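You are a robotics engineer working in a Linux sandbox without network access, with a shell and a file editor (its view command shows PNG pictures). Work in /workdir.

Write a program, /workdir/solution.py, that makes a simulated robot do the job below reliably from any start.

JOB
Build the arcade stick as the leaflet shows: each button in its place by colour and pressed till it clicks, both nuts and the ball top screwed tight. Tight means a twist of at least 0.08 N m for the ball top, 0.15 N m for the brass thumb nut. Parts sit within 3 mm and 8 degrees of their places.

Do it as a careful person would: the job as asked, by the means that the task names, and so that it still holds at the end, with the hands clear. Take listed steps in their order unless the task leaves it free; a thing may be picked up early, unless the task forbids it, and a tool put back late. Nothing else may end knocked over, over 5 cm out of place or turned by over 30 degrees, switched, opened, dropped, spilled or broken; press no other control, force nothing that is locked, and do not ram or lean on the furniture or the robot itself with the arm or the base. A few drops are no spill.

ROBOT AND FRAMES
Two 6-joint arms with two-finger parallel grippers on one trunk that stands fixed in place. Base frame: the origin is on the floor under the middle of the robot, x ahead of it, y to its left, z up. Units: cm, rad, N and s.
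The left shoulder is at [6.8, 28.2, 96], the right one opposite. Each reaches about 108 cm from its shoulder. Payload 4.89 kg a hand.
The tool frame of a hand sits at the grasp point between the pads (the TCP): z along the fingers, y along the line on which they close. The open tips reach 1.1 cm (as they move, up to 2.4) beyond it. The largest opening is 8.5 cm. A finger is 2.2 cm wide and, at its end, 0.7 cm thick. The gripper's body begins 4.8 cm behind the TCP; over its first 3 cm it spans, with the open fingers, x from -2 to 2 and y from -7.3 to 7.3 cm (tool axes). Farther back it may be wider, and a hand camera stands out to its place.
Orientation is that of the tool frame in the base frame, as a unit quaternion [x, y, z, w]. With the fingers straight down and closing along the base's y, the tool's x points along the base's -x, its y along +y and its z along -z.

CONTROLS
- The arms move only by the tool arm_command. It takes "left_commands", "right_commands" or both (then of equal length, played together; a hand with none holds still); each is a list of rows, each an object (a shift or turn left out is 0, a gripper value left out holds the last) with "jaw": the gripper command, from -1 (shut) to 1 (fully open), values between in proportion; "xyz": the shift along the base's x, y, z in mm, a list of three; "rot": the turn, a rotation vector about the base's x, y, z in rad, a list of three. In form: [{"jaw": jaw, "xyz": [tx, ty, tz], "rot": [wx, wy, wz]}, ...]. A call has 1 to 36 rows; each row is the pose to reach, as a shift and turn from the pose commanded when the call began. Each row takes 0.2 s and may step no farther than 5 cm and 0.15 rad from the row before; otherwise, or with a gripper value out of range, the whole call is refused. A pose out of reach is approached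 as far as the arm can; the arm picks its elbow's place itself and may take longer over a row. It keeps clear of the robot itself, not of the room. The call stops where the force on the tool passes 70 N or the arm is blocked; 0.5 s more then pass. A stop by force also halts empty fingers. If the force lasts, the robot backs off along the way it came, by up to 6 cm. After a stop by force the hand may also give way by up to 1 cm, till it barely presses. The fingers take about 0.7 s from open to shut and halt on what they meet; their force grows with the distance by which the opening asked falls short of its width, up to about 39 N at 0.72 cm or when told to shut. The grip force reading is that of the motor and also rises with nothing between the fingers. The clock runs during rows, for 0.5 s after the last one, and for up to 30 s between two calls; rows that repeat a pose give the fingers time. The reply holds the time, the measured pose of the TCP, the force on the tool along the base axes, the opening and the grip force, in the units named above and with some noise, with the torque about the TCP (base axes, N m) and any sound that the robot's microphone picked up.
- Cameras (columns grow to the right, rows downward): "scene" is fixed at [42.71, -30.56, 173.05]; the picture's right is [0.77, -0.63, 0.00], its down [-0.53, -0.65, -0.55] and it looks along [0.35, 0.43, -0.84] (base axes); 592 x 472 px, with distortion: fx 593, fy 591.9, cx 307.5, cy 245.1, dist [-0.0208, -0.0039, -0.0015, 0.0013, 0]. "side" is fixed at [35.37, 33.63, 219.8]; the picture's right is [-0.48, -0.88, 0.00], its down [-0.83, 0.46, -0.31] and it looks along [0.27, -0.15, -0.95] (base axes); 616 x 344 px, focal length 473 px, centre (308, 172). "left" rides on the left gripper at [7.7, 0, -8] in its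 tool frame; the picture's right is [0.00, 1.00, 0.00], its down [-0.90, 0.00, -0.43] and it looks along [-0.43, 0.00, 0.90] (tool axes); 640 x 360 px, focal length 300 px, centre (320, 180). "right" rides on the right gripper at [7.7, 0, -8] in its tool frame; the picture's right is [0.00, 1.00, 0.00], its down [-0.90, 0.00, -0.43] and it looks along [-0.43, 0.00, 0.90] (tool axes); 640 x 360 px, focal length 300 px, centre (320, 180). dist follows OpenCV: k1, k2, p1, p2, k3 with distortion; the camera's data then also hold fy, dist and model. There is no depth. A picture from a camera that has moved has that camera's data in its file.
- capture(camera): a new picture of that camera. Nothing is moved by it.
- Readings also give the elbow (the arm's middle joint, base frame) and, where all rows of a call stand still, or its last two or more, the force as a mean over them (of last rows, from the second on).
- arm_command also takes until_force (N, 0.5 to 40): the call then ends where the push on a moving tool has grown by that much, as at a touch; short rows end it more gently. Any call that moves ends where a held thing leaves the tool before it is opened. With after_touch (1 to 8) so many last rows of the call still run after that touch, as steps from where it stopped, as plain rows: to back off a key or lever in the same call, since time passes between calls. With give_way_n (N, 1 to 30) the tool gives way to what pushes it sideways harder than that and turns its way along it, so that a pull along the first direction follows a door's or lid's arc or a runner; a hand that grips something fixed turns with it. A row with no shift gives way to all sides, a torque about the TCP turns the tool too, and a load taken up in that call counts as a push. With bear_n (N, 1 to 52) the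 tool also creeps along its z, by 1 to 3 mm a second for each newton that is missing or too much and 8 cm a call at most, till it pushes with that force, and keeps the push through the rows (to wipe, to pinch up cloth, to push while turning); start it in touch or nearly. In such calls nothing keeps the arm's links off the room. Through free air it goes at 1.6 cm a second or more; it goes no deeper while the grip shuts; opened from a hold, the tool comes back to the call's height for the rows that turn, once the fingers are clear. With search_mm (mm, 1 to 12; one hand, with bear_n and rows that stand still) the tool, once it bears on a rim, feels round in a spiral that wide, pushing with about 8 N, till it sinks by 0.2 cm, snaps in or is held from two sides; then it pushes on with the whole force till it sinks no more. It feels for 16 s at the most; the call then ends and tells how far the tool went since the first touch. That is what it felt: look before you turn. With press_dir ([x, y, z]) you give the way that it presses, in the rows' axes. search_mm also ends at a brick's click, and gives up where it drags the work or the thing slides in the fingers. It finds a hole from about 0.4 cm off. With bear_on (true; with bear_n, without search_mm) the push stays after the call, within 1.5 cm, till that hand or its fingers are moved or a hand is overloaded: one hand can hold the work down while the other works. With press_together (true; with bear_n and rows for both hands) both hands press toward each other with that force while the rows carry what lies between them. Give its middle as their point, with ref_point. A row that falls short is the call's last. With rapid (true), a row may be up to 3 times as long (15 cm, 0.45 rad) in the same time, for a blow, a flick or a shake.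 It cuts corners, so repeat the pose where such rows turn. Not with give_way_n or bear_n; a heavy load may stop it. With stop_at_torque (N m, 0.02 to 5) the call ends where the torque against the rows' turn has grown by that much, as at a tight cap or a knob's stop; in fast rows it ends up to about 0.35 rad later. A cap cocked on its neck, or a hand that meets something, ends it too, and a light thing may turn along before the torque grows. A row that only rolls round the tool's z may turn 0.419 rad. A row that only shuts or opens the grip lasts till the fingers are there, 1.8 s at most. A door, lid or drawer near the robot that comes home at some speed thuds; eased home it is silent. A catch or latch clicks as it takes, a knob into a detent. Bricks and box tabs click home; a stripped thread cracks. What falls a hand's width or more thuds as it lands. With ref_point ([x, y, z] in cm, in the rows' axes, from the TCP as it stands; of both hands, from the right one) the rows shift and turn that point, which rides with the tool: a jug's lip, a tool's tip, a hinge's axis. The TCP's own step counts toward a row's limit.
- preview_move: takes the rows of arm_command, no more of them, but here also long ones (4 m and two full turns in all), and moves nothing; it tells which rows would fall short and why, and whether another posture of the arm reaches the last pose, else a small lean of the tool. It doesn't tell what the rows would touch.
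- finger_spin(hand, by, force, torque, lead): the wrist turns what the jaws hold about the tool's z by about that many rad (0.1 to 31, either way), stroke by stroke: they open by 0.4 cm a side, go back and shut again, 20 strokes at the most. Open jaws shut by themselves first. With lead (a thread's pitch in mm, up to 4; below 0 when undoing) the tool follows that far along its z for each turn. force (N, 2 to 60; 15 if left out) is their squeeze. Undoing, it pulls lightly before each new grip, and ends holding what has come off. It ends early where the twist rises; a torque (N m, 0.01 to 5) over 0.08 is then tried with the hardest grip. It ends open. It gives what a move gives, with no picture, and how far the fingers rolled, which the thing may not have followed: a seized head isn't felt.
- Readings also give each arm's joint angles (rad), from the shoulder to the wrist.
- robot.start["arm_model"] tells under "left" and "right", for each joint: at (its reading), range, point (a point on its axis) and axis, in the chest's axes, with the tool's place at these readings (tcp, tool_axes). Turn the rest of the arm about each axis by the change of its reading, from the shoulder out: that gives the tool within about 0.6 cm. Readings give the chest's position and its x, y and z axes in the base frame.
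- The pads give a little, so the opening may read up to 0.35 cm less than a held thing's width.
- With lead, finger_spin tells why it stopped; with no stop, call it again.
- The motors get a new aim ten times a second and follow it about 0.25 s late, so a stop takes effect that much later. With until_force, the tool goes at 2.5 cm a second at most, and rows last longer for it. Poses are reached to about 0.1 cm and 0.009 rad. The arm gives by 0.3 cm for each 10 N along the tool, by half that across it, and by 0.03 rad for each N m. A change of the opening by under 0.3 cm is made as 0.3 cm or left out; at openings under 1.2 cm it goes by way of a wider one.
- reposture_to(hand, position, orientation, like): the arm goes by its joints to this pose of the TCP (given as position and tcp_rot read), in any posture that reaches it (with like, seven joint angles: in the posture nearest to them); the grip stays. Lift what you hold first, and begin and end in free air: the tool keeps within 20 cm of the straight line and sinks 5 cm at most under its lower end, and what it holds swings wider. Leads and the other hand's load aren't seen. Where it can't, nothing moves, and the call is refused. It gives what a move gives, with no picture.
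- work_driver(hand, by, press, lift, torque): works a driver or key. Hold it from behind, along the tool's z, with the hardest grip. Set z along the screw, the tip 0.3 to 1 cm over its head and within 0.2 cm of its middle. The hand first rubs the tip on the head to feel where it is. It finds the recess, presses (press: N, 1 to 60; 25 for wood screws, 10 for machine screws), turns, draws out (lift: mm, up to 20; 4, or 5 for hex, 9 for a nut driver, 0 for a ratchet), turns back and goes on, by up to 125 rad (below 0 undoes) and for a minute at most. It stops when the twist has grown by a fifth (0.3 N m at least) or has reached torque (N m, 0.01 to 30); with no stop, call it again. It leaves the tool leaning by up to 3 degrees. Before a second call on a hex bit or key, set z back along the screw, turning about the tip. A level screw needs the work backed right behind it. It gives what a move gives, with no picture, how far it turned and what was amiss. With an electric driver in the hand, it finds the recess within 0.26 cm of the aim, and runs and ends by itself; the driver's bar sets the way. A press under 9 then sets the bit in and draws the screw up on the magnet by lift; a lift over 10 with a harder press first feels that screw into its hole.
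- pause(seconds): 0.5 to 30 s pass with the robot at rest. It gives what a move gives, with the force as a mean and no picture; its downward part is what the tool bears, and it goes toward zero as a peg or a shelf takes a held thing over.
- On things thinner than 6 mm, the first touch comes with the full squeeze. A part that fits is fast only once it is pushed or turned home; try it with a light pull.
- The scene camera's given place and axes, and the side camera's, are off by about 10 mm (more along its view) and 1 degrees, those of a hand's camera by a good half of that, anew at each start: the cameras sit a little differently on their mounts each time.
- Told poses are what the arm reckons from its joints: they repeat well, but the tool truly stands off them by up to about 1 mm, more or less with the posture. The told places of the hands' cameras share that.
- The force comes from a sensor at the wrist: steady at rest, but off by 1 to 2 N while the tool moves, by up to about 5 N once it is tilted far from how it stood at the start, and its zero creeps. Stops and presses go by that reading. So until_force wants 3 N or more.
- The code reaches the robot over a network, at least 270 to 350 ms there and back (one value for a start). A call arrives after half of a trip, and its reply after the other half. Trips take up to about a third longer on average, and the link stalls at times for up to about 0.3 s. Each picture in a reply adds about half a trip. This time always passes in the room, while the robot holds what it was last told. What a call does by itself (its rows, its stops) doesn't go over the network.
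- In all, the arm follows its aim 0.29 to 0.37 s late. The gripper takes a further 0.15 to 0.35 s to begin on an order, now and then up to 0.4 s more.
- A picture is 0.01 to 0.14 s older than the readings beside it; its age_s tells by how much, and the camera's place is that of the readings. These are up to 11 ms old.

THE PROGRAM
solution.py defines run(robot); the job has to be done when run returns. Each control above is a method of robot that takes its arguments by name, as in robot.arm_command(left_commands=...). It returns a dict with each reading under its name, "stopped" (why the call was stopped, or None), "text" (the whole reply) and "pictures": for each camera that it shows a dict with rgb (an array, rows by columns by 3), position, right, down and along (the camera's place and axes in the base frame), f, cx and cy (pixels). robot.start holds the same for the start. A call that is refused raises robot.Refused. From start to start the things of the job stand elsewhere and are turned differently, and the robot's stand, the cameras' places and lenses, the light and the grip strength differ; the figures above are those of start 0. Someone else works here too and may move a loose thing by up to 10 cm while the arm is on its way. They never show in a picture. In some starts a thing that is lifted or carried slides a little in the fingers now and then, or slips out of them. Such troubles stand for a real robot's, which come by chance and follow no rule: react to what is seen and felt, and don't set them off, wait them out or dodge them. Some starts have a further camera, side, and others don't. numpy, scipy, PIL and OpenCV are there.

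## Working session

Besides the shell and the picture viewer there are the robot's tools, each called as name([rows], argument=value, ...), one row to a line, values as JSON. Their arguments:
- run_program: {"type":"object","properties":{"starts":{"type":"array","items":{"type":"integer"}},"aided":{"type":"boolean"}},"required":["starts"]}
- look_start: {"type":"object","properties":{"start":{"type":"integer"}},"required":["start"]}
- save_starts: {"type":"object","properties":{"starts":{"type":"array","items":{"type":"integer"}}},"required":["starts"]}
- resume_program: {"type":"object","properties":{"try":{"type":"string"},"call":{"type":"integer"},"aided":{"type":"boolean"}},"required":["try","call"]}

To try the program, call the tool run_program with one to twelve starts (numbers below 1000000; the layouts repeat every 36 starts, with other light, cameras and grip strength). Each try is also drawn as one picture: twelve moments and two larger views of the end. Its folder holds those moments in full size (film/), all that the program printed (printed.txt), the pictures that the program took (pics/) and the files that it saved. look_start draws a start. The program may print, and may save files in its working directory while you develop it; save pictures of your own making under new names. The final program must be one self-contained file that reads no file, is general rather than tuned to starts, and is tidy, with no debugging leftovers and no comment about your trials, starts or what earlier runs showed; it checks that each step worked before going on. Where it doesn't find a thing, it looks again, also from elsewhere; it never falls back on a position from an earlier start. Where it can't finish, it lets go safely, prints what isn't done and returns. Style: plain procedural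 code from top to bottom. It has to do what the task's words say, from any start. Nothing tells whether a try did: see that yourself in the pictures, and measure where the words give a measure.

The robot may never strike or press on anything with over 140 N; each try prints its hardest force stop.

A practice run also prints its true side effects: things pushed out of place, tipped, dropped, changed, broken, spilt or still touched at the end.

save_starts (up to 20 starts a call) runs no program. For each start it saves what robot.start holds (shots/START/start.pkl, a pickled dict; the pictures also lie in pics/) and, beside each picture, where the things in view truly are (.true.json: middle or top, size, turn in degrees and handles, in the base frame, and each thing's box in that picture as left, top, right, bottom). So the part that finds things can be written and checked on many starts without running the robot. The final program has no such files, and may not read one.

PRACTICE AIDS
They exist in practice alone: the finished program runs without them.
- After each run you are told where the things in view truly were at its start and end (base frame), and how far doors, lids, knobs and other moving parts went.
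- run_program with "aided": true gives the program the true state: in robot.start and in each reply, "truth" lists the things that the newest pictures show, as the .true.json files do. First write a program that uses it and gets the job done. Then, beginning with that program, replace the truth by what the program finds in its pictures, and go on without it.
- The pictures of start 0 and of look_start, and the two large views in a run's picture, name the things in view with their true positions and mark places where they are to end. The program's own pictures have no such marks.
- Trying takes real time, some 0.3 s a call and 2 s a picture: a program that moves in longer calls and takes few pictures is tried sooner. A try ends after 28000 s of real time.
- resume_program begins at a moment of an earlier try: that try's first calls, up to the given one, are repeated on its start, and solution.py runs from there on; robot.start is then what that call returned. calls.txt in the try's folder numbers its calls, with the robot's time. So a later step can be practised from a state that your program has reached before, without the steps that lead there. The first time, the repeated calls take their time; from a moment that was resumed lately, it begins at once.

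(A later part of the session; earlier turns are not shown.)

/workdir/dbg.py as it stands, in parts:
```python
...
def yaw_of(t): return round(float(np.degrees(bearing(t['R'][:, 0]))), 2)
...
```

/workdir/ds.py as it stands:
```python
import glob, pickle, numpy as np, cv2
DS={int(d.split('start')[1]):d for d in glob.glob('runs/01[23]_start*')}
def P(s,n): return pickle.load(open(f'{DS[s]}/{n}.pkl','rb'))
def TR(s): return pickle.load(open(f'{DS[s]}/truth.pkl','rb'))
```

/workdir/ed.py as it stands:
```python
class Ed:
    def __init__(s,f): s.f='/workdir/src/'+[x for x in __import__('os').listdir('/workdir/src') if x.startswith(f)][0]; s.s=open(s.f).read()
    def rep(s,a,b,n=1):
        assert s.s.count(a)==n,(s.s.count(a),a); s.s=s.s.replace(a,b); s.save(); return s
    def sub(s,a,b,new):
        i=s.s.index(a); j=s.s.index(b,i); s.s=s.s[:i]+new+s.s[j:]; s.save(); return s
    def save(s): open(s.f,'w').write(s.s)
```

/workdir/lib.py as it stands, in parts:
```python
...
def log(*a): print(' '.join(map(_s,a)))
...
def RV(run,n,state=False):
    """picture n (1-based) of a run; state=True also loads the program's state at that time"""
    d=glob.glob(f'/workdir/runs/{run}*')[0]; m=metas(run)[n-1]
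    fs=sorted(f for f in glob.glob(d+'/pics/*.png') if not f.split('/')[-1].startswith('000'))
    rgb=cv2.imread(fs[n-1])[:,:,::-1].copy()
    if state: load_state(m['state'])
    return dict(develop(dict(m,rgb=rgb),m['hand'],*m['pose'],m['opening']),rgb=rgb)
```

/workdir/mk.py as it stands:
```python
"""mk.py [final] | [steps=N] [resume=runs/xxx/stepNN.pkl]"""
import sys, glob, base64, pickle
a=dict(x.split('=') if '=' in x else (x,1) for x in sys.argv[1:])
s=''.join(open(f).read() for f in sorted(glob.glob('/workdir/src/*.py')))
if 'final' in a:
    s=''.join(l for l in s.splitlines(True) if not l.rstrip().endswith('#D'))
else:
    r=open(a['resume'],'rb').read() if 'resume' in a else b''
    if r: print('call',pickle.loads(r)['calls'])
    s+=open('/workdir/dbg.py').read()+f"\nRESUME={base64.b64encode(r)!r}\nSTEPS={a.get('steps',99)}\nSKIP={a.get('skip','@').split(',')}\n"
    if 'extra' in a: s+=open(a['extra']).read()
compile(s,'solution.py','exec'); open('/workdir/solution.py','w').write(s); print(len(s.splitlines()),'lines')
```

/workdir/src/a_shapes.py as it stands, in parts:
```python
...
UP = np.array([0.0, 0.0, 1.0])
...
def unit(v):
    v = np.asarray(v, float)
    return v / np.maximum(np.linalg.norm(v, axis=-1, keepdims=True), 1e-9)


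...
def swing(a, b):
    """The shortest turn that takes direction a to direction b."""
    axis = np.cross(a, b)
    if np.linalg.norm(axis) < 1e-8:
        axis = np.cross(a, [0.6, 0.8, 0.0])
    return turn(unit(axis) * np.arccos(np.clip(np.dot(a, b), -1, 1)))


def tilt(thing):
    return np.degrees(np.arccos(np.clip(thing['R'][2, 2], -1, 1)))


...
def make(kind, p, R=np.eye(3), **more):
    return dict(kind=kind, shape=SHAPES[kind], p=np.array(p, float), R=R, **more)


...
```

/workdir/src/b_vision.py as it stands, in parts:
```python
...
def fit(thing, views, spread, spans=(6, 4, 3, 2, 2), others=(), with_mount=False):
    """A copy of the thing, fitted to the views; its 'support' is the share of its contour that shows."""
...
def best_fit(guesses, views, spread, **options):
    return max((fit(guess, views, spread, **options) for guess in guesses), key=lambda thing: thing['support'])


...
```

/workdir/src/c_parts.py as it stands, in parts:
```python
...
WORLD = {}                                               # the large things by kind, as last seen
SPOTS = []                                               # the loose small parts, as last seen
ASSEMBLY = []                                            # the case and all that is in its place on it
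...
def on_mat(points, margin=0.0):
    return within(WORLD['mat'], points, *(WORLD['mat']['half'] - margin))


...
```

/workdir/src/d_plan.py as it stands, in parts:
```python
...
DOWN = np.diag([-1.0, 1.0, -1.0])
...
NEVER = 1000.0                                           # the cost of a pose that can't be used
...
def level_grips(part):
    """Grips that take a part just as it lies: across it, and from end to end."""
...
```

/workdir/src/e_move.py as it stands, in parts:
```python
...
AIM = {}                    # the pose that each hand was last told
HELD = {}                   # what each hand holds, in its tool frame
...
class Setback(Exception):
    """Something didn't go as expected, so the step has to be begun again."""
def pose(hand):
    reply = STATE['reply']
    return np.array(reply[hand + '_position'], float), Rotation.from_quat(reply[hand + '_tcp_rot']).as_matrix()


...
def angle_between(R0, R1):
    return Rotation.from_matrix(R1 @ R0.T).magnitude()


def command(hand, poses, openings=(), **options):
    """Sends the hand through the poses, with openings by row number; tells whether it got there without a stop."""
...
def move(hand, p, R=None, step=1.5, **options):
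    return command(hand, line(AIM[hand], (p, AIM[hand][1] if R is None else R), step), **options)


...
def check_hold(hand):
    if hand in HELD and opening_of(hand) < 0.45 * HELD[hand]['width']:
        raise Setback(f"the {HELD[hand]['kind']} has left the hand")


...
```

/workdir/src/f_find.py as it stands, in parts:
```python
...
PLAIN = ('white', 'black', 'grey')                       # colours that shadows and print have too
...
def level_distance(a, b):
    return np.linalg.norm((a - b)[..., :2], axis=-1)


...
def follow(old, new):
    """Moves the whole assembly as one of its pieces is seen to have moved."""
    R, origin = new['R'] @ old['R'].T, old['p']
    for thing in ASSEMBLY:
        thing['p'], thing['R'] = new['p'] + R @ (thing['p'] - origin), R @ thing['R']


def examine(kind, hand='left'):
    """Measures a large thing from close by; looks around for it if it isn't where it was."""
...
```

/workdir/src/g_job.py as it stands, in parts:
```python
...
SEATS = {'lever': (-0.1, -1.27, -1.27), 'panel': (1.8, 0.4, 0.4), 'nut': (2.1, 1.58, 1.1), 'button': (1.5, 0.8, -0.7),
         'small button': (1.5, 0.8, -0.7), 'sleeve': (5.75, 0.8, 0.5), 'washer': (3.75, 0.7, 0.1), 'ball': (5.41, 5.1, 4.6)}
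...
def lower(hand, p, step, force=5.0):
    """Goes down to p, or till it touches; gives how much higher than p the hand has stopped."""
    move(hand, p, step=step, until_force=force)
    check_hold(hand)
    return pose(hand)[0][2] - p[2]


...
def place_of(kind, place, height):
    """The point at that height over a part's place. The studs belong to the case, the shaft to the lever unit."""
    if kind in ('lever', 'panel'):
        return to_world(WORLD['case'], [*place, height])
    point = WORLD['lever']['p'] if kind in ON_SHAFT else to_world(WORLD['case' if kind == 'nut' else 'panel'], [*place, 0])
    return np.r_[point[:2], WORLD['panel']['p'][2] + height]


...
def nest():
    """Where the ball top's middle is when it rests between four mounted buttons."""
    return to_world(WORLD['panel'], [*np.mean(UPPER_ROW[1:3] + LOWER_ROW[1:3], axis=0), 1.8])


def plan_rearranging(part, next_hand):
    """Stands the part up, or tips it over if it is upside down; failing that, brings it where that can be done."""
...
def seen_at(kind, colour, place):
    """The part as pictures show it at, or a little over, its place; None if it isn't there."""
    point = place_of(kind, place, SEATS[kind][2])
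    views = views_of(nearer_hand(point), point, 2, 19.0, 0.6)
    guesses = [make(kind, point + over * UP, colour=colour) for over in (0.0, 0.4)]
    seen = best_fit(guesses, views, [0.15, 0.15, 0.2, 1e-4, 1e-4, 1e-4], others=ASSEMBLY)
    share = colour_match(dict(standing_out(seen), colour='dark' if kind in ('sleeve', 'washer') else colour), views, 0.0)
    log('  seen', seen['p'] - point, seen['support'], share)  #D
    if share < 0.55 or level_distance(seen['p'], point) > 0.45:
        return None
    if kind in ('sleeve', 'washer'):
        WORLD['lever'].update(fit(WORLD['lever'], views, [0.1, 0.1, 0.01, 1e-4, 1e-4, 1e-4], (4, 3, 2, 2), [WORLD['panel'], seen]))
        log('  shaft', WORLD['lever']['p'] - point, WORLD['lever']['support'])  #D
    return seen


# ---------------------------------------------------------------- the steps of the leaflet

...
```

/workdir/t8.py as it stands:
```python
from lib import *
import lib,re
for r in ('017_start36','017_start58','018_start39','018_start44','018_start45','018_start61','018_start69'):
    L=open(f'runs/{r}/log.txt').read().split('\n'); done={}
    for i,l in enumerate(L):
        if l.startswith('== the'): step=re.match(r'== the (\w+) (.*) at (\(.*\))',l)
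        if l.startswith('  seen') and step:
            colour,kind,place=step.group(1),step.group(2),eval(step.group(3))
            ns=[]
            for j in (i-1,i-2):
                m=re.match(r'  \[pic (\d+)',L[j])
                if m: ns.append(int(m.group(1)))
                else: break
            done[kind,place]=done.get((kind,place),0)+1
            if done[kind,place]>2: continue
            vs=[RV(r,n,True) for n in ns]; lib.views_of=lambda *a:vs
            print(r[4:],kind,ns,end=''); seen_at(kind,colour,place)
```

```bash
cd /workdir && python3 - <<'E'
from ed import Ed
s=open('lib.py').read()
s=s.replace("fs=sorted(f for f in glob.glob(d+'/pics/*.png') if not f.split('/')[-1].startswith('000'))","fs=sorted((f for f in glob.glob(d+'/pics/*.png') if not f.split('/')[-1].startswith('000')),key=lambda f:int(f.split('/')[-1].split('_')[0]))")
open('lib.py','w').write(s)
g=Ed('g')
g.sub("    if kind in ('sleeve', 'washer'):\n        WORLD['lever'].update","    return seen\n\n\n# ---","""    if kind == 'sleeve':
        WORLD['lever']['p'] = WORLD['lever']['p'] + [0.5, 0.5, 0] * (seen['p'] - point)
""")
E
python3 t8.py | grep -E "start(61|36|58)" | cut -c1-130; grep -c seen runs/017*/log.txt; grep -A2 -B3 "seen" runs/017_start36/log.txt | head -20 | cut -c1-100
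```

```text
start61 small button [50]  seen [-0.03  0.03  0.32] 0.19 0.37
start61 small button [51]  seen [-0.13  0.03 -0.01] 0.32 0.27
start61 sleeve [108, 107]  seen [0.02 0.01 0.03] 0.72 0.91
start61 washer [114, 113]  seen [ 0.02 -0.06 -0.02] 0.91 0.97
start61 ball [151, 150]  seen [-0.02  0.05  0.01] 0.05 0.00
start61 ball [188, 187]  seen [ 0.03 -0.02  0.  ] 0.07 0.00
runs/017_start36/log.txt:1
runs/017_start58/log.txt:1
  press 38 touch 0.06 [-0.02 -0.05 -0.1 ] True
  [pic 66 call 337]
  confirm [ 0.   -0.01 -0.01] 0.30 0.09
TROUBLE the small button is not seen in its place
== the white small button at (6.5, 5.5) left 1 try 1 call 339 t 889.00 real 1784
  [pic 67 call 342]
```

```bash
cd /workdir && cat > e3.py <<'E'
from ed import Ed
g=Ed('g')
g.sub("    seen = fit(held, [close]","def let_go","""    seen = fit(held, [close], [0.1, 0.03, 0.1, 0.01, 0.04, 0.01])
    guesses = [dict(held, p=held['p'] + [x, 0, z]) for x in np.arange(-0.6, 0.7, 0.3) for z in np.arange(-0.3, 1.3, 0.3)]
    slid = best_fit(guesses, [close], [0.3, 0.03, 0.3, 0.02, 0.15, 0.02])
    for s in seen, slid:  #D
        if s is seen or slid['support'] > seen['support'] + 0.05: log('  in hand' if s is seen else '  SLID?', s['p'] - held['p'], np.degrees(Rotation.from_matrix(s['R'] @ held['R'].T).as_rotvec()), s['support'])  #D
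    if slid['support'] > seen['support'] + 0.12:
        seen = slid
    if held['kind'] == 'panel' or np.linalg.norm(seen['p'] - held['p']) > 0.17 or angle_between(seen['R'], held['R']) > 0.05:
        log('  ADOPTED')  #D
        HELD[hand] = seen


""")
g.sub("        short = lower(hand, p - 0.1 * UP, 0.1 if meets","        if short < allowed:","""        short = lower(hand, p - 0.1 * UP, 0.1 if meets - taken_to < 2 else 0.2, 4.0) - 0.1
        log('  short', short, pose(hand)[0] - p)  #D
        if short > allowed and 'button' in kind:
            short = lower(hand, p - 0.1 * UP, 0.1, 10.0) - 0.1
            log('  firmer', short)  #D
        if short > allowed:
            command(hand, [AIM[hand]] * 3, bear_n=8, search_mm=4, press_dir=[0, 0, -1])
            check_hold(hand)
            strayed = pose(hand)[0] - p
            short = strayed[2]
            log('  searched', short, strayed)  #D
            if kind == 'ball' and np.linalg.norm(strayed[:2]) > 0.2:
                move(hand, p + short * UP + 0.15 * unit(strayed * [1, 1, 0]))
""")
g.rep("on_mat(grid, 3.5) &","on_mat(grid, 10 if near['kind'] == 'ball' else 3.5) &")
g.rep("""        ways += [(level_grips(part)[0], by, [nest()], 3) for by in np.radians([96, 84, 48, 0])]
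""","""        tilts = [96, 84, 48] + [0] * int(level_distance(part['p'], nest()) > 1)
        ways += [(level_grips(part)[0], by, [nest()], 3) for by in np.radians(tilts)]
""")
g.sub("    miss = placed['p'] - place_of","def mount_small","""    follow(case, fit(case, views, [0.3, 0.3, 0.01, 1e-4, 1e-4, 0.02], others=[placed]) if kind == 'lever' else case)
    miss = placed['p'] - place_of(kind, place, SEATS[kind][2])
    log('placed', kind, miss, yaw_of(placed) - yaw_of(case), placed['support'])  #D
    if placed['support'] < 0.4 or abs(miss[2]) > 0.25 or np.linalg.norm(miss) > (0.3 if kind == 'lever' else 1.0):
        raise Setback(f'the {kind} does not sit in its place')
    if kind == 'panel' and np.linalg.norm(miss[:2]) > 0.12:
        follow(case, dict(case, p=case['p'] + miss * [1, 1, 0], R=placed['R']))
    ASSEMBLY.append(placed)


""")
g.rep("""    there = attempt and seen_at(seat())
""","""    there = attempt and examine('panel') and seen_at(kind, colour, place)
""")
g.rep("""        seen = seen_at(seat())
""","""        seen = seen_at(kind, colour, place)
""")
f=Ed('f')
f.rep("""        if spot['score'] > (0.12 if""","""        if colour in PLAIN and not on_mat(spot['p'], -2):
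            spot['score'] *= 0.35
        if spot['score'] > (0.12 if""")
E
python3 e3.py; cat > t8.py <<'E'
from lib import *
import lib
RV('018_start61',122,True)
AIM['left']=(np.array([60,20,100.]),DOWN)
def show(n,p,t0): print(n,round(p['cost'],2),p.get('hand'),p.get('lean'),round(time.time()-t0,2))
SPOTS[:]=[]
N=nest()
for ax,pos in(([.42,-.21,-.88],[70.22,3.25,77.29]),([0,0,-1],[70.22,3.25,77.29]),([-.74,.56,-.37],N),([.74,.56,-.37],N),([.3,-.8,-.5],N),([0,0,-1],N),([.9,0,.4],N),([-1,0,0],N),([0,1,0],N),([1,0,0],N)):
    part=make('ball',pos,swing(UP,unit(ax)),colour='x')
    for k in range(5):
        t0=time.time(); pl=plan_rearranging(part,'left'); show(f'{" "*k*2} {tilt(part):.0f} {pl.get("goal")}',pl,t0)
        if pl['cost']>=NEVER: break
        part=dict(part,p=pl['goal'],R=pl['set_R']@pl['pick_R'].T@part['R'])
        if tilt(part)<7: break
E
python3 t8.py
```

```text
 152 [80.66  0.27 83.07] 19.15 left [ 18.   -18.   151.92] 4.21
   152 [80.66  0.27 83.07] 16.29 left [ 30.    18.   104.62] 3.45
     105 [67.2  33.   77.36] 8.04 left [44.62 60.    0.  ] 3.03
 180 [80.66  0.27 83.07] 17.43 left [ 48.   0. 132.] 4.2
   132 [80.66  0.27 83.07] 14.36 left [54.   42.   38.39] 3.11
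     38 [67.2  28.   77.36] 1.59 left [  2.39 -36.     0.  ] 2.96
 112 [80.66  0.27 83.07] 12.66 left [ 30.   -54.    27.74] 2.42
   28 [67.2  28.   77.36] 1.16 left [  2.26 -30.     0.  ] 2.86
 112 [80.66  0.27 83.07] 13.42 left [ 24.   -24.    69.51] 3.11
   70 [67.2  33.   77.36] 3.98 left [15.51 54.    0.  ] 2.53
 120 [80.66  0.27 83.07] 13.5 right [ 30.   -54.    36.34] 2.7
   36 [67.2  28.   77.36] 1.49 left [  0.34 -36.     0.  ] 3.11
 180 [80.66  0.27 83.07] 18.76 left [ 30.  18. 132.] 3.46
   132 [80.66  0.27 83.07] 15.05 left [24. 24. 84.] 3.18
     84 [67.2  33.   77.36] 5.29 left [24. 60.  0.] 2.3
 66 [67.2  33.   77.36] 4.76 left [ 6.04 60.    0.  ] 2.9
 90 [67.2  28.   77.36] 5.57 left [54. 36.  0.] 2.92
 90 [67.2  33.   77.36] 6.43 left [30. 60.  0.] 2.59
 90 [80.66  0.27 83.07] 12.88 left [ 6.   42.   44.12] 2.8
   44 [67.2  28.   77.36] 1.84 left [ 8.12 36.    0.  ] 2.98
```

```bash
cd /workdir && python3 mk.py
```

```text
1742 lines
```

run_program(starts=[73,75,77,90,97,83,99,105,76,86,101,93])

```text
start 73: the program ran to its end; ended at 1829 s after 676 calls; force stops 0; side effects: none; picture: runs/019_start73/film.png
truly, at the start (base frame, cm): arcade stick case middle [76.4, 25.0, 78.9], turned -90.0 degrees; lever unit middle [53.8, 60.2, 79.8], turned -6.0 degrees; button panel middle [77.4, 56.0, 78.0], turned -90.0 degrees; shaft sleeve middle [53.7, 45.9, 77.7], turned -122.0 degrees; dust washer middle [58.9, 28.5, 77.9], turned -90.0 degrees; arcade button middle [92.6, -14.7, 76.8], turned 148.0 degrees; arcade button middle [72.1, 5.6, 77.1], turned 25.0 degrees; arcade button middle [84.4, 4.5, 77.1], turned -90.0 degrees; arcade button middle [77.8, -10.5, 77.1], turned 3.0 degrees; arcade button middle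 [72.2, -2.6, 77.1], turned 175.0 degrees; arcade button middle [76.9, -2.3, 77.1], turned -90.0 degrees; arcade button middle [79.3, -23.9, 76.6], turned 141.0 degrees; arcade button middle [92.4, -4.5, 76.9], turned -178.0 degrees; small arcade button middle [86.3, -7.6, 77.1], turned -124.0 degrees; small arcade button middle [76.9, 4.5, 77.1], turned -90.0 degrees; ball top middle [65.7, 22.1, 77.3], turned -8.0 degrees
truly, at the end (base frame, cm): arcade stick case middle [76.4, 25.1, 78.9], turned -90.0 degrees; lever unit middle [75.8, 32.9, 80.6], turned 89.0 degrees; button panel middle [76.5, 25.2, 81.0], turned -90.0 degrees; shaft sleeve middle [75.8, 33.0, 81.7], turned -151.0 degrees; dust washer middle [75.8, 33.0, 81.3], turned -106.0 degrees; arcade button middle [73.8, 18.7, 80.5], turned 144.0 degrees; arcade button middle [77.8, 22.5, 80.5], turned 58.0 degrees; arcade button middle [73.8, 22.5, 80.5], turned -70.0 degrees; arcade button middle [72.3, 26.3, 80.5], turned 26.0 degrees; arcade button middle [77.2, 14.9, 80.5], turned -115.0 degrees; arcade button middle [77.8, 18.7, 80.5], turned -108.0 degrees; arcade button middle [76.3, 26.3, 80.5], turned -136.0 degrees; arcade button middle [73.2, 14.9, 80.5], turned -90.0 degrees; small arcade button middle [82.0, 18.7, 80.5], turned -62.0 degrees; small arcade button middle [82.0, 22.5, 80.5], turned -81.0 degrees; ball top middle [75.8, 32.9, 85.8], turned 80.0 degrees
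Trouble with the yellow nut at (-13.1, -7.0): the nut has left the hand.
The arcade stick is built.

start 75: the program ran to its end; ended at 690 s after 245 calls; force stops 0; side effects: none; picture: runs/019_start75/film.png
truly, at the start (base frame, cm): arcade stick case middle [86.4, 5.0, 78.9], turned -90.0 degrees; lever unit middle [71.6, 37.6, 79.8], turned -167.0 degrees; button panel middle [87.4, 36.0, 78.0], turned -90.0 degrees; shaft sleeve middle [73.6, 23.6, 77.7], turned 153.0 degrees; dust washer middle [68.9, 8.5, 77.9], turned -90.0 degrees; arcade button middle [96.5, -39.6, 77.1], turned -1.0 degrees; arcade button middle [79.4, -15.5, 77.1], turned -90.0 degrees; arcade button middle [95.0, -12.4, 77.1], turned 161.0 degrees; arcade button middle [84.9, -27.4, 77.1], turned -102.0 degrees; arcade button middle [79.4, -22.3, 77.1], turned -90.0 degrees; arcade button middle [86.9, -22.3, 77.1], turned -90.0 degrees; arcade button middle [82.8, -36.5, 77.1], turned -70.0 degrees; arcade button middle [102.7, -21.0, 76.8], turned -47.0 degrees; small arcade button middle [98.1, -27.8, 77.1], turned -31.0 degrees; small arcade button middle [87.4, -13.1, 77.1], turned 153.0 degrees; ball top middle [68.9, 3.0, 78.3], turned -90.0 degrees
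truly, at the end (base frame, cm): arcade stick case middle [86.1, 5.1, 78.9], turned -88.0 degrees; lever unit middle [85.3, 12.9, 80.6], turned 93.0 degrees; button panel middle [86.2, 5.0, 81.0], turned -88.0 degrees; shaft sleeve middle [73.6, 23.6, 77.7], turned 153.0 degrees; dust washer middle [68.9, 8.5, 77.9], turned -90.0 degrees; arcade button middle [96.5, -39.6, 77.1], turned -1.0 degrees; arcade button middle [79.4, -15.5, 77.1], turned -90.0 degrees; arcade button middle [95.0, -12.4, 77.1], turned 161.0 degrees; arcade button middle [84.9, -27.4, 77.1], turned -102.0 degrees; arcade button middle [79.4, -22.3, 77.1], turned -90.0 degrees; arcade button middle [86.9, -22.3, 77.1], turned -90.0 degrees; arcade button middle [82.8, -36.5, 77.1], turned -70.0 degrees; arcade button middle [102.7, -21.0, 76.8], turned -47.0 degrees; small arcade button middle [98.1, -27.8, 77.1], turned -31.0 degrees; small arcade button middle [87.4, -13.1, 77.1], turned 153.0 degrees; ball top middle [68.9, 3.0, 78.3], turned -90.0 degrees
Trouble with the yellow nut at (13.1, 7.0): the nut is not where it was.
Trouble with the yellow nut at (13.1, 7.0): the nut is not where it was.
Trouble with the yellow nut at (13.1, 7.0): the nut is not where it was.
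Trouble with the yellow nut at (13.1, 7.0): the nut is not where it was.
Trouble with the yellow nut at (13.1, 7.0): the nut is not where it was.
Not done: the yellow nut at (13.1, 7.0); the white small button at (2.7, 5.5); the white small button at (6.5, 5.5); the teal button at (-1.1, -0.2); the orange button at (2.7, 1.3); the yellow button at (6.5, 1.3); the purple button at (10.3, 0.7); the purple button at (-1.1, -4.2); the yellow button at (2.7, -2.7); the teal button at (6.5, -2.7); the orange button at (10.3, -3.3); the black sleeve at (-7.8, -0.6); the grey washer at (-7.8, -0.6); the red ball at (-7.8, -0.6)

start 77: the program ran to its end; ended at 1552 s after 565 calls; force stops 0; side effects: none; picture: runs/019_start77/film.png
truly, at the start (base frame, cm): arcade stick case middle [76.4, 12.3, 78.9], turned -90.0 degrees; lever unit middle [54.7, 36.3, 79.8], turned -171.0 degrees; button panel middle [77.4, 43.3, 78.0], turned -90.0 degrees; shaft sleeve middle [54.4, 28.3, 77.7], turned 144.0 degrees; dust washer middle [58.9, 15.8, 77.9], turned -90.0 degrees; arcade button middle [85.3, -31.5, 77.1], turned -59.0 degrees; arcade button middle [69.5, -6.2, 77.1], turned -116.0 degrees; arcade button middle [87.8, -7.4, 77.1], turned 47.0 degrees; arcade button middle [71.6, -26.0, 77.1], turned 132.0 degrees; arcade button middle [69.4, -13.2, 77.1], turned -33.0 degrees; arcade button middle [79.0, -12.8, 77.1], turned 62.0 degrees; arcade button middle [75.7, -33.5, 77.1], turned 88.0 degrees; arcade button middle [89.7, -14.5, 77.1], turned 2.0 degrees; small arcade button middle [87.1, -23.1, 77.1], turned 66.0 degrees; small arcade button middle [79.3, -5.3, 77.1], turned 118.0 degrees; ball top middle [58.9, 10.3, 78.3],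 turned -90.0 degrees
truly, at the end (base frame, cm): arcade stick case middle [76.4, 12.3, 78.9], turned -90.0 degrees; lever unit middle [75.8, 20.1, 80.6], turned 89.0 degrees; button panel middle [76.4, 12.3, 81.0], turned -90.0 degrees; shaft sleeve middle [75.8, 20.1, 81.7], turned 147.0 degrees; dust washer middle [75.7, 20.2, 81.3], turned -33.0 degrees; arcade button middle [76.2, 13.4, 80.5], turned -18.0 degrees; arcade button middle [77.7, 9.6, 80.5], turned -60.0 degrees; arcade button middle [77.7, 5.8, 80.5], turned 14.0 degrees; arcade button middle [72.2, 13.4, 80.5], turned 154.0 degrees; arcade button middle [77.2, 2.0, 80.5], turned -64.0 degrees; arcade button middle [73.7, 9.6, 80.5], turned 64.0 degrees; arcade button middle [73.7, 5.8, 80.5], turned 75.0 degrees; arcade button middle [73.2, 2.0, 80.5], turned -7.0 degrees; small arcade button middle [81.9, 9.6, 80.5], turned 93.0 degrees; small arcade button middle [81.9, 5.8, 80.5], turned 170.0 degrees; ball top middle [75.8, 20.1, 85.8], turned -62.0 degrees
Trouble with the purple button at (-1.1, -4.2): the button is not where it was.
The arcade stick is built.

start 90: the program ran to its end; ended at 1451 s after 521 calls; force stops 0; side effects: none; picture: runs/019_start90/film.png
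truly, at the start (base frame, cm): arcade stick case middle [81.1, 25.9, 78.9], turned 89.0 degrees; lever unit middle [60.0, 51.4, 79.8], turned -138.0 degrees; button panel middle [82.4, 56.0, 78.0], turned -90.0 degrees; shaft sleeve middle [93.8, 34.2, 77.7], turned 42.0 degrees; dust washer middle [63.9, 28.5, 77.9], turned -90.0 degrees; arcade button middle [86.3, -22.0, 76.9], turned 41.0 degrees; arcade button middle [76.4, 4.6, 77.1], turned -74.0 degrees; arcade button middle [89.4, 4.5, 77.1], turned -90.0 degrees; arcade button middle [81.0, -9.9, 77.1], turned 178.0 degrees; arcade button middle [67.1, 0.2, 77.1], turned 153.0 degrees; arcade button middle [78.0, -1.7, 77.1], turned 103.0 degrees; arcade button middle [80.1, -15.4, 77.1], turned 141.0 degrees; arcade button middle [92.8, -2.3, 77.1], turned -78.0 degrees; small arcade button middle [88.3, -11.0, 77.1], turned -116.0 degrees; small arcade button middle [83.9, 4.6, 77.1], turned 105.0 degrees; ball top middle [62.9, 20.3, 78.3], turned -15.0 degrees
truly, at the end (base frame, cm): arcade stick case middle [81.2, 25.9, 78.9], turned 89.0 degrees; lever unit middle [81.7, 18.0, 80.6], turned 88.0 degrees; button panel middle [81.3, 25.9, 81.0], turned 89.0 degrees; shaft sleeve middle [81.6, 18.1, 81.7], turned 32.0 degrees; dust washer middle [81.7, 18.1, 81.3], turned -98.0 degrees; arcade button middle [84.1, 32.4, 80.5], turned 41.0 degrees; arcade button middle [80.0, 28.6, 80.5], turned -89.0 degrees; arcade button middle [80.1, 32.4, 80.5], turned -80.0 degrees; arcade button middle [80.7, 36.2, 80.5], turned -108.0 degrees; arcade button middle [85.4, 24.7, 80.5], turned 171.0 degrees; arcade button middle [84.0, 28.6, 80.5], turned 95.0 degrees; arcade button middle [81.4, 24.8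, 80.5], turned -171.0 degrees; arcade button middle [84.7, 36.2, 80.5], turned -95.0 degrees; small arcade button middle [75.9, 32.5, 80.5], turned -117.0 degrees; small arcade button middle [75.8, 28.7, 80.5], turned 100.0 degrees; ball top middle [81.7, 18.0, 85.8], turned 42.0 degrees
The arcade stick is built.

start 97: the program ran to its end; ended at 194 s after 83 calls; force stops 0; side effects: none; picture: runs/019_start97/film.png
truly, at the start (base frame, cm): arcade stick case middle [81.4, 5.0, 78.9], turned -90.0 degrees; lever unit middle [68.0, 39.9, 79.8], turned -124.0 degrees; button panel middle [82.4, 36.0, 78.0], turned -90.0 degrees; shaft sleeve middle [59.3, 3.0, 76.2], turned 89.0 degrees; dust washer middle [63.9, 8.5, 77.9], turned -90.0 degrees; arcade button middle [91.9, -36.6, 77.1], turned 68.0 degrees; arcade button middle [74.4, -15.5, 77.1], turned -90.0 degrees; arcade button middle [90.9, -13.9, 77.1], turned 83.0 degrees; arcade button middle [76.9, -29.2, 77.1], turned -154.0 degrees; arcade button middle [70.7, -20.9, 77.1], turned 97.0 degrees; arcade button middle [81.9, -22.3, 77.1], turned -90.0 degrees; arcade button middle [80.0, -42.2, 76.8], turned 114.0 degrees; arcade button middle [91.5, -23.4, 77.1], turned -50.0 degrees; small arcade button middle [94.5, -30.9, 77.1], turned 130.0 degrees; small arcade button middle [86.1, -14.1, 77.1], turned -94.0 degrees; ball top middle [70.2, 3.3, 77.3], turned -157.0 degrees
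truly, at the end (base frame, cm): arcade stick case middle [81.4, 5.0, 78.9], turned -90.0 degrees; lever unit middle [69.7, 33.9, 81.0], turned -127.0 degrees; button panel middle [82.4, 36.0, 78.0], turned -90.0 degrees; shaft sleeve middle [59.3, 3.0, 76.2], turned 89.0 degrees; dust washer middle [63.9, 8.5, 77.9], turned -90.0 degrees; arcade button middle [91.9, -36.6, 77.1], turned 68.0 degrees; arcade button middle [74.4, -15.5, 77.1], turned -90.0 degrees; arcade button middle [90.9, -13.9, 77.1], turned 83.0 degrees; arcade button middle [76.9, -29.2, 77.1], turned -154.0 degrees; arcade button middle [70.7, -20.9, 77.1], turned 97.0 degrees; arcade button middle [81.9, -22.3, 77.1], turned -90.0 degrees; arcade button middle [80.0, -42.2, 76.8], turned 114.0 degrees; arcade button middle [91.5, -23.4, 77.1], turned -50.0 degrees; small arcade button middle [94.5, -30.9, 77.1], turned 130.0 degrees; small arcade button middle [86.1, -14.1, 77.1], turned -94.0 degrees; ball top middle [70.2, 3.3, 77.3], turned -157.0 degrees
Trouble with the lever unit: the lever has left the hand.
Trouble with the lever unit: the lever was not seen.
Trouble with the lever unit: the lever was not seen.
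Trouble with the lever unit: the lever was not seen.
Trouble with the lever unit: the lever was not seen.
Not done: the lever unit; the panel; finding the small parts; the yellow nut at (-13.1, -7.0); the yellow nut at (13.1, 7.0); the white small button at (2.7, 5.5); the white small button at (6.5, 5.5); the teal button at (-1.1, -0.2); the orange button at (2.7, 1.3); the yellow button at (6.5, 1.3); the purple button at (10.3, 0.7); the purple button at (-1.1, -4.2); the yellow button at (2.7, -2.7); the teal button at (6.5, -2.7); the orange button at (10.3, -3.3); the black sleeve at (-7.8, -0.6); the grey washer at (-7.8, -0.6); the red ball at (-7.8, -0.6)

start 83: the program ran to its end; ended at 1660 s after 611 calls; force stops 0; side effects: none; picture: runs/019_start83/film.png
truly, at the start (base frame, cm): arcade stick case middle [81.4, 10.0, 78.9], turned -90.0 degrees; lever unit middle [67.3, 37.5, 79.8], turned 12.0 degrees; button panel middle [82.4, 41.0, 78.0], turned -90.0 degrees; shaft sleeve middle [94.0, 23.7, 77.7], turned 141.0 degrees; dust washer middle [63.9, 13.5, 77.9], turned -90.0 degrees; arcade button middle [89.4, -35.5, 77.1], turned 47.0 degrees; arcade button middle [72.2, -8.0, 77.1], turned 55.0 degrees; arcade button middle [89.7, -8.0, 77.1], turned -7.0 degrees; arcade button middle [86.0, -22.7, 77.1], turned 131.0 degrees; arcade button middle [71.3, -18.6, 77.1], turned 7.0 degrees; arcade button middle [81.9, -17.3, 77.1], turned -90.0 degrees; arcade button middle [81.8, -34.6, 77.1], turned -130.0 degrees; arcade button middle [89.1, -14.2, 77.1], turned 96.0 degrees; small arcade button middle [99.0, -21.3, 76.3], turned 100.0 degrees; small arcade button middle [80.5, -8.2, 77.1], turned 44.0 degrees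; ball top middle [57.8, 10.0, 77.3], turned 122.0 degrees
truly, at the end (base frame, cm): arcade stick case middle [81.4, 10.0, 78.9], turned -90.0 degrees; lever unit middle [80.8, 17.8, 80.6], turned -91.0 degrees; button panel middle [81.4, 9.9, 81.0], turned -90.0 degrees; shaft sleeve middle [80.8, 17.8, 81.7], turned 133.0 degrees; dust washer middle [80.8, 17.7, 81.3], turned -91.0 degrees; arcade button middle [78.7, 3.4, 80.5], turned 101.0 degrees; arcade button middle [82.7, 7.2, 80.5], turned 112.0 degrees; arcade button middle [82.7, 3.4, 80.5], turned -57.0 degrees; arcade button middle [77.2, 11.0, 80.5], turned 156.0 degrees; arcade button middle [82.1, -0.4, 80.5], turned -24.0 degrees; arcade button middle [78.7, 7.2, 80.5], turned -87.0 degrees; arcade button middle [81.2, 11.0, 80.5], turned -101.0 degrees; arcade button middle [78.1, -0.4, 80.5], turned 146.0 degrees; small arcade button middle [86.9, 3.4, 80.5], turned 89.0 degrees; small arcade button middle [86.9, 7.2, 80.5], turned 65.0 degrees; ball top middle [80.8, 17.8, 85.8], turned 127.0 degrees
Trouble with the white small button at (2.7, 5.5): the small button is not where it was.
The arcade stick is built.

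start 99: the program ran to its end; ended at 1433 s after 522 calls; force stops 0; side effects: none; picture: runs/019_start99/film.png
truly, at the start (base frame, cm): arcade stick case middle [76.4, 20.0, 78.9], turned -90.0 degrees; lever unit middle [62.9, 60.3, 79.8], turned -2.0 degrees; button panel middle [77.4, 51.0, 78.0], turned -90.0 degrees; shaft sleeve middle [52.4, 34.9, 77.7], turned -105.0 degrees; dust washer middle [58.9, 23.5, 77.9], turned -90.0 degrees; arcade button middle [88.4, -25.2, 77.1], turned -36.0 degrees; arcade button middle [69.3, 2.2, 77.1], turned 2.0 degrees; arcade button middle [87.8, -0.5, 77.1], turned -10.0 degrees; arcade button middle [72.2, -21.8, 77.1], turned 117.0 degrees; arcade button middle [67.4, -4.6, 77.1], turned 100.0 degrees; arcade button middle [76.8, -8.2, 77.1], turned 134.0 degrees; arcade button middle [78.2, -23.6, 77.1], turned -12.0 degrees; arcade button middle [84.4, -7.3, 77.1], turned -90.0 degrees; small arcade button middle [84.4, -14.1, 77.1], turned -90.0 degrees; small arcade button middle [76.9, -0.5, 77.1], turned -90.0 degrees; ball top middle [58.9, 18.0, 78.3], turned -90.0 degrees
truly, at the end (base frame, cm): arcade stick case middle [76.5, 19.9, 78.9], turned -90.0 degrees; lever unit middle [75.9, 27.7, 80.6], turned -91.0 degrees; button panel middle [76.4, 20.0, 81.0], turned -90.0 degrees; shaft sleeve middle [75.8, 27.7, 81.7], turned -114.0 degrees; dust washer middle [75.9, 27.6, 81.3], turned -39.0 degrees; arcade button middle [76.2, 21.1, 80.5], turned -9.0 degrees; arcade button middle [77.7, 17.3, 80.5], turned 70.0 degrees; arcade button middle [77.7, 13.5, 80.5], turned -48.0 degrees; arcade button middle [72.2, 21.1, 80.5], turned 153.0 degrees; arcade button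 middle [77.1, 9.7, 80.5], turned 167.0 degrees; arcade button middle [73.7, 17.3, 80.5], turned 132.0 degrees; arcade button middle [73.7, 13.5, 80.5], turned -43.0 degrees; arcade button middle [73.1, 9.7, 80.5], turned -127.0 degrees; small arcade button middle [81.9, 13.5, 80.5], turned -123.0 degrees; small arcade button middle [81.9, 17.3, 80.5], turned -78.0 degrees; ball top middle [75.9, 27.7, 85.8], turned -69.0 degrees
Trouble with the purple button at (-1.1, -4.2): the button is not where it was.
The arcade stick is built.

start 105: the program ran to its end; ended at 1826 s after 658 calls; force stops 0; side effects: none; picture: runs/019_start105/film.png
truly, at the start (base frame, cm): arcade stick case middle [81.4, 10.0, 78.9], turned -90.0 degrees; lever unit middle [63.7, 54.8, 79.8], turned -156.0 degrees; button panel middle [82.4, 41.0, 78.0], turned -90.0 degrees; shaft sleeve middle [63.1, -2.6, 78.7], turned -103.0 degrees; dust washer middle [63.9, 13.5, 77.9], turned -90.0 degrees; arcade button middle [94.2, -37.3, 76.8], turned -136.0 degrees; arcade button middle [72.7, -10.2, 77.1], turned -61.0 degrees; arcade button middle [91.6, -9.6, 77.1], turned 133.0 degrees; arcade button middle [84.7, -22.3, 77.1], turned 81.0 degrees; arcade button middle [74.4, -17.3, 77.1], turned -90.0 degrees; arcade button middle [81.9, -17.3, 77.1], turned -90.0 degrees; arcade button middle [76.3, -31.9, 77.1], turned -178.0 degrees; arcade button middle [99.2, -19.6, 76.6], turned 90.0 degrees; small arcade button middle [94.2, -24.4, 77.1], turned -6.0 degrees; small arcade button middle [81.5, -9.4, 77.1], turned 6.0 degrees; ball top middle [58.6, 5.6, 77.3], turned -175.0 degrees
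truly, at the end (base frame, cm): arcade stick case middle [81.3, 10.0, 78.9], turned -90.0 degrees; lever unit middle [80.7, 17.8, 80.6], turned 89.0 degrees; button panel middle [81.3, 10.0, 81.0], turned -90.0 degrees; shaft sleeve middle [80.7, 17.8, 81.7], turned -92.0 degrees; dust washer middle [80.7, 17.8, 81.3], turned -95.0 degrees; arcade button middle [78.6, 3.5, 80.5], turned -21.0 degrees; arcade button middle [82.6, 7.3, 80.5], turned -34.0 degrees; arcade button middle [82.6, 3.5, 80.5], turned 100.0 degrees; arcade button middle [82.0, -0.3, 80.5], turned 146.0 degrees; arcade button middle [77.1, 11.1, 80.5], turned -6.0 degrees; arcade button middle [78.6, 7.3, 80.5], turned -76.0 degrees; arcade button middle [81.1, 11.1, 80.5], turned -151.0 degrees; arcade button middle [78.0, -0.3, 80.5], turned 145.0 degrees; small arcade button middle [86.8, 3.5, 80.5], turned 14.0 degrees; small arcade button middle [86.8, 7.3, 80.5], turned 83.0 degrees; ball top middle [80.7, 17.8, 85.8], turned -162.0 degrees
Trouble with the purple button at (-1.1, -4.2): the button is not where it was.
Trouble with the black sleeve at (-7.8, -0.6): the sleeve has left the hand.
The arcade stick is built.

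start 76: the program ran to its end; ended at 1418 s after 556 calls; force stops 0; side effects: none; picture: runs/019_start76/film.png
truly, at the start (base frame, cm): arcade stick case middle [71.4, 10.0, 78.9], turned -90.0 degrees; lever unit middle [56.0, 51.8, 79.8], turned -73.0 degrees; button panel middle [72.4, 41.0, 78.0], turned -90.0 degrees; shaft sleeve middle [50.8, 7.8, 77.7], turned -94.0 degrees; dust washer middle [53.9, 13.5, 77.9], turned -90.0 degrees; arcade button middle [80.1, -38.8, 76.6], turned 13.0 degrees; arcade button middle [61.8, -9.7, 77.1], turned 86.0 degrees; arcade button middle [84.9, -5.0, 77.1], turned -92.0 degrees; arcade button middle [71.9, -24.1, 77.1], turned -90.0 degrees; arcade button middle [63.1, -19.4, 77.1], turned -81.0 degrees; arcade button middle [69.6, -17.8, 77.1], turned -116.0 degrees; arcade button middle [64.9, -31.1, 77.1], turned 177.0 degrees; arcade button middle [81.5, -16.8, 77.1], turned 20.0 degrees; small arcade button middle [84.3, -24.1, 77.1], turned 111.0 degrees; small arcade button middle [74.8, -10.5, 77.1], turned -3.0 degrees; ball top middle [60.5, 7.0, 77.3], turned -121.0 degrees
truly, at the end (base frame, cm): arcade stick case middle [71.4, 10.0, 78.9], turned -90.0 degrees; lever unit middle [70.8, 17.8, 80.6], turned -180.0 degrees; button panel middle [71.3, 10.1, 81.0], turned -90.0 degrees; shaft sleeve middle [70.8, 17.8, 81.7], turned -88.0 degrees; dust washer middle [70.8, 17.8, 81.3], turned -88.0 degrees; arcade button middle [71.1, 11.2, 80.5], turned -153.0 degrees; arcade button middle [68.1, -0.2, 80.5], turned 179.0 degrees; arcade button middle [68.6, 7.4, 80.5], turned -98.0 degrees; arcade button middle [72.1, -0.2, 80.5], turned -120.0 degrees; arcade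 button middle [67.1, 11.2, 80.5], turned -59.0 degrees; arcade button middle [72.6, 3.6, 80.5], turned -126.0 degrees; arcade button middle [68.6, 3.6, 80.5], turned 156.0 degrees; arcade button middle [72.6, 7.4, 80.5], turned 33.0 degrees; small arcade button middle [76.8, 3.6, 80.5], turned 100.0 degrees; small arcade button middle [76.8, 7.4, 80.5], turned 42.0 degrees; ball top middle [60.5, 7.1, 77.3], turned -121.0 degrees
Trouble with the orange button at (2.7, 1.3): the button is not where it was.
Trouble with the red ball at (-7.8, -0.6): the ball can not be reached.
Trouble with the red ball at (-7.8, -0.6): the ball can not be reached.
Trouble with the red ball at (-7.8, -0.6): the ball can not be reached.
Trouble with the red ball at (-7.8, -0.6): the ball can not be reached.
Trouble with the red ball at (-7.8, -0.6): the ball can not be reached.
Not done: the red ball at (-7.8, -0.6)

start 86: the program ran to its end; ended at 1433 s after 533 calls; force stops 0; side effects: none; picture: runs/019_start86/film.png
truly, at the start (base frame, cm): arcade stick case middle [71.4, 5.0, 78.9], turned -90.0 degrees; lever unit middle [58.6, 36.2, 79.8], turned 25.0 degrees; button panel middle [72.4, 36.0, 78.0], turned -90.0 degrees; shaft sleeve middle [47.0, -14.3, 77.7], turned -163.0 degrees; dust washer middle [53.9, 8.5, 77.9], turned -90.0 degrees; arcade button middle [83.3, -35.4, 77.1], turned -75.0 degrees; arcade button middle [63.1, -13.0, 77.1], turned 8.0 degrees; arcade button middle [79.4, -15.5, 77.1], turned -90.0 degrees; arcade button middle [67.0, -32.5, 77.1], turned -98.0 degrees; arcade button middle [62.7, -23.0, 77.1], turned 44.0 degrees; arcade button middle [74.2, -22.0, 77.1], turned -164.0 degrees; arcade button middle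 [83.2, -42.3, 76.8], turned 30.0 degrees; arcade button middle [79.4, -22.3, 77.1], turned -90.0 degrees; small arcade button middle [82.8, -26.9, 77.1], turned 109.0 degrees; small arcade button middle [68.6, -14.9, 77.1], turned -82.0 degrees; ball top middle [53.9, 3.0, 78.3], turned -90.0 degrees
truly, at the end (base frame, cm): arcade stick case middle [71.4, 5.0, 78.9], turned -90.0 degrees; lever unit middle [70.8, 12.8, 80.6], turned -91.0 degrees; button panel middle [71.4, 4.9, 81.0], turned -90.0 degrees; shaft sleeve middle [70.8, 12.7, 81.7], turned -134.0 degrees; dust washer middle [70.8, 12.7, 81.3], turned -50.0 degrees; arcade button middle [71.2, 6.0, 80.5], turned -47.0 degrees; arcade button middle [68.1, -5.4, 80.5], turned 153.0 degrees; arcade button middle [72.7, -1.6, 80.5], turned -104.0 degrees; arcade button middle [72.1, -5.4, 80.5], turned -128.0 degrees; arcade button middle [67.2, 6.0, 80.5], turned 75.0 degrees; arcade button middle [68.7, 2.2, 80.5], turned -165.0 degrees; arcade button middle [68.7, -1.6, 80.5], turned 132.0 degrees; arcade button middle [72.7, 2.2, 80.5], turned -79.0 degrees; small arcade button middle [76.9, 2.2, 80.5], turned 147.0 degrees; small arcade button middle [76.9, -1.6, 80.5], turned -37.0 degrees; ball top middle [70.8, 12.8, 85.8], turned -75.0 degrees
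Trouble with the white small button at (6.5, 5.5): the small button is not where it was.
The arcade stick is built.

start 101: the program ran to its end; ended at 1361 s after 498 calls; force stops 0; side effects: none; picture: runs/019_start101/film.png
truly, at the start (base frame, cm): arcade stick case middle [76.4, 15.0, 78.9], turned -90.0 degrees; lever unit middle [60.4, 43.0, 79.8], turned 152.0 degrees; button panel middle [77.4, 46.0, 78.0], turned -90.0 degrees; shaft sleeve middle [64.7, -4.6, 77.7], turned -178.0 degrees; dust washer middle [58.9, 18.5, 77.9], turned -90.0 degrees; arcade button middle [90.1, -28.8, 77.1], turned -96.0 degrees; arcade button middle [69.4, -5.5, 77.1], turned -90.0 degrees; arcade button middle [86.3, -4.3, 77.1], turned 33.0 degrees; arcade button middle [71.0, -24.3, 77.1], turned 34.0 degrees; arcade button middle [66.2, -13.3, 77.1], turned -79.0 degrees; arcade button middle [80.3, -11.6, 77.1], turned 108.0 degrees; arcade button middle [79.1, -28.4, 77.1], turned -5.0 degrees; arcade button middle [86.9, -13.0, 77.1], turned 113.0 degrees; small arcade button middle [87.1, -20.3, 77.1], turned -100.0 degrees; small arcade button middle [76.9, -5.5, 77.1], turned -90.0 degrees; ball top middle [60.7, 10.3, 78.3], turned 132.0 degrees
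truly, at the end (base frame, cm): arcade stick case middle [76.0, 15.0, 78.9], turned -89.0 degrees; lever unit middle [75.3, 22.8, 80.6], turned 90.0 degrees; button panel middle [76.0, 15.1, 81.0], turned -89.0 degrees; shaft sleeve middle [75.3, 22.9, 81.7], turned -168.0 degrees; dust washer middle [75.3, 22.8, 81.3], turned -73.0 degrees; arcade button middle [75.8, 16.2, 80.5], turned -69.0 degrees; arcade button middle [77.3, 12.4, 80.5], turned -70.0 degrees; arcade button middle [73.3, 12.3, 80.5], turned 46.0 degrees; arcade button middle [71.8, 16.1, 80.5], turned 52.0 degrees; arcade button middle [76.9, 4.8, 80.5], turned -107.0 degrees; arcade button middle [77.4, 8.6, 80.5], turned 89.0 degrees; arcade button middle [73.4, 8.6, 80.5], turned -24.0 degrees; arcade button middle [72.9, 4.7, 80.5], turned 178.0 degrees; small arcade button middle [81.5, 12.5, 80.5], turned -71.0 degrees; small arcade button middle [81.6, 8.7, 80.5], turned -72.0 degrees; ball top middle [75.3, 22.8, 85.8], turned 156.0 degrees
The arcade stick is built.

start 93: the program ran to its end; ended at 1461 s after 537 calls; force stops 0; side effects: none; picture: runs/019_start93/film.png
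truly, at the start (base frame, cm): arcade stick case middle [71.4, 5.0, 78.9], turned -90.0 degrees; lever unit middle [58.3, 45.4, 79.8], turned 73.0 degrees; button panel middle [72.4, 36.0, 78.0], turned -90.0 degrees; shaft sleeve middle [60.1, 8.6, 77.7], turned 128.0 degrees; dust washer middle [53.9, 8.5, 77.9], turned -90.0 degrees; arcade button middle [84.2, -42.2, 76.8], turned -100.0 degrees; arcade button middle [64.4, -15.5, 77.1], turned -90.0 degrees; arcade button middle [79.4, -15.5, 77.1], turned -90.0 degrees; arcade button middle [73.6, -28.6, 77.1], turned 111.0 degrees; arcade button middle [64.2, -23.3, 77.1], turned -163.0 degrees; arcade button middle [71.9, -22.3, 77.1], turned -90.0 degrees; arcade button middle [66.8, -38.9, 77.1], turned -77.0 degrees; arcade button middle [86.3, -19.9, 77.1], turned -174.0 degrees; small arcade button middle [83.7, -32.2, 77.1], turned -136.0 degrees; small arcade button middle [71.9, -15.5, 77.1], turned -90.0 degrees; ball top middle [48.2, 3.8, 77.3], turned -66.0 degrees
truly, at the end (base frame, cm): arcade stick case middle [71.4, 4.9, 78.9], turned -90.0 degrees; lever unit middle [70.8, 12.7, 80.6], turned -1.0 degrees; button panel middle [71.5, 4.8, 81.0], turned -90.0 degrees; shaft sleeve middle [70.8, 12.7, 81.7], turned 118.0 degrees; dust washer middle [70.8, 12.7, 81.3], turned -82.0 degrees; arcade button middle [68.8, -1.7, 80.5], turned 0.0 degrees; arcade button middle [72.8, 2.2, 80.5], turned -65.0 degrees; arcade button middle [72.8, -1.6, 80.5], turned -104.0 degrees; arcade button middle [72.2, -5.4, 80.5], turned 88.0 degrees; arcade button middle [67.2, 5.9, 80.5], turned -147.0 degrees; arcade button middle [68.8, 2.1, 80.5], turned -82.0 degrees; arcade button middle [71.2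, 5.9, 80.5], turned -36.0 degrees; arcade button middle [68.2, -5.5, 80.5], turned 152.0 degrees; small arcade button middle [77.0, -1.6, 80.5], turned -90.0 degrees; small arcade button middle [77.0, 2.2, 80.5], turned -65.0 degrees; ball top middle [70.8, 12.7, 85.8], turned -39.0 degrees
The arcade stick is built.
```

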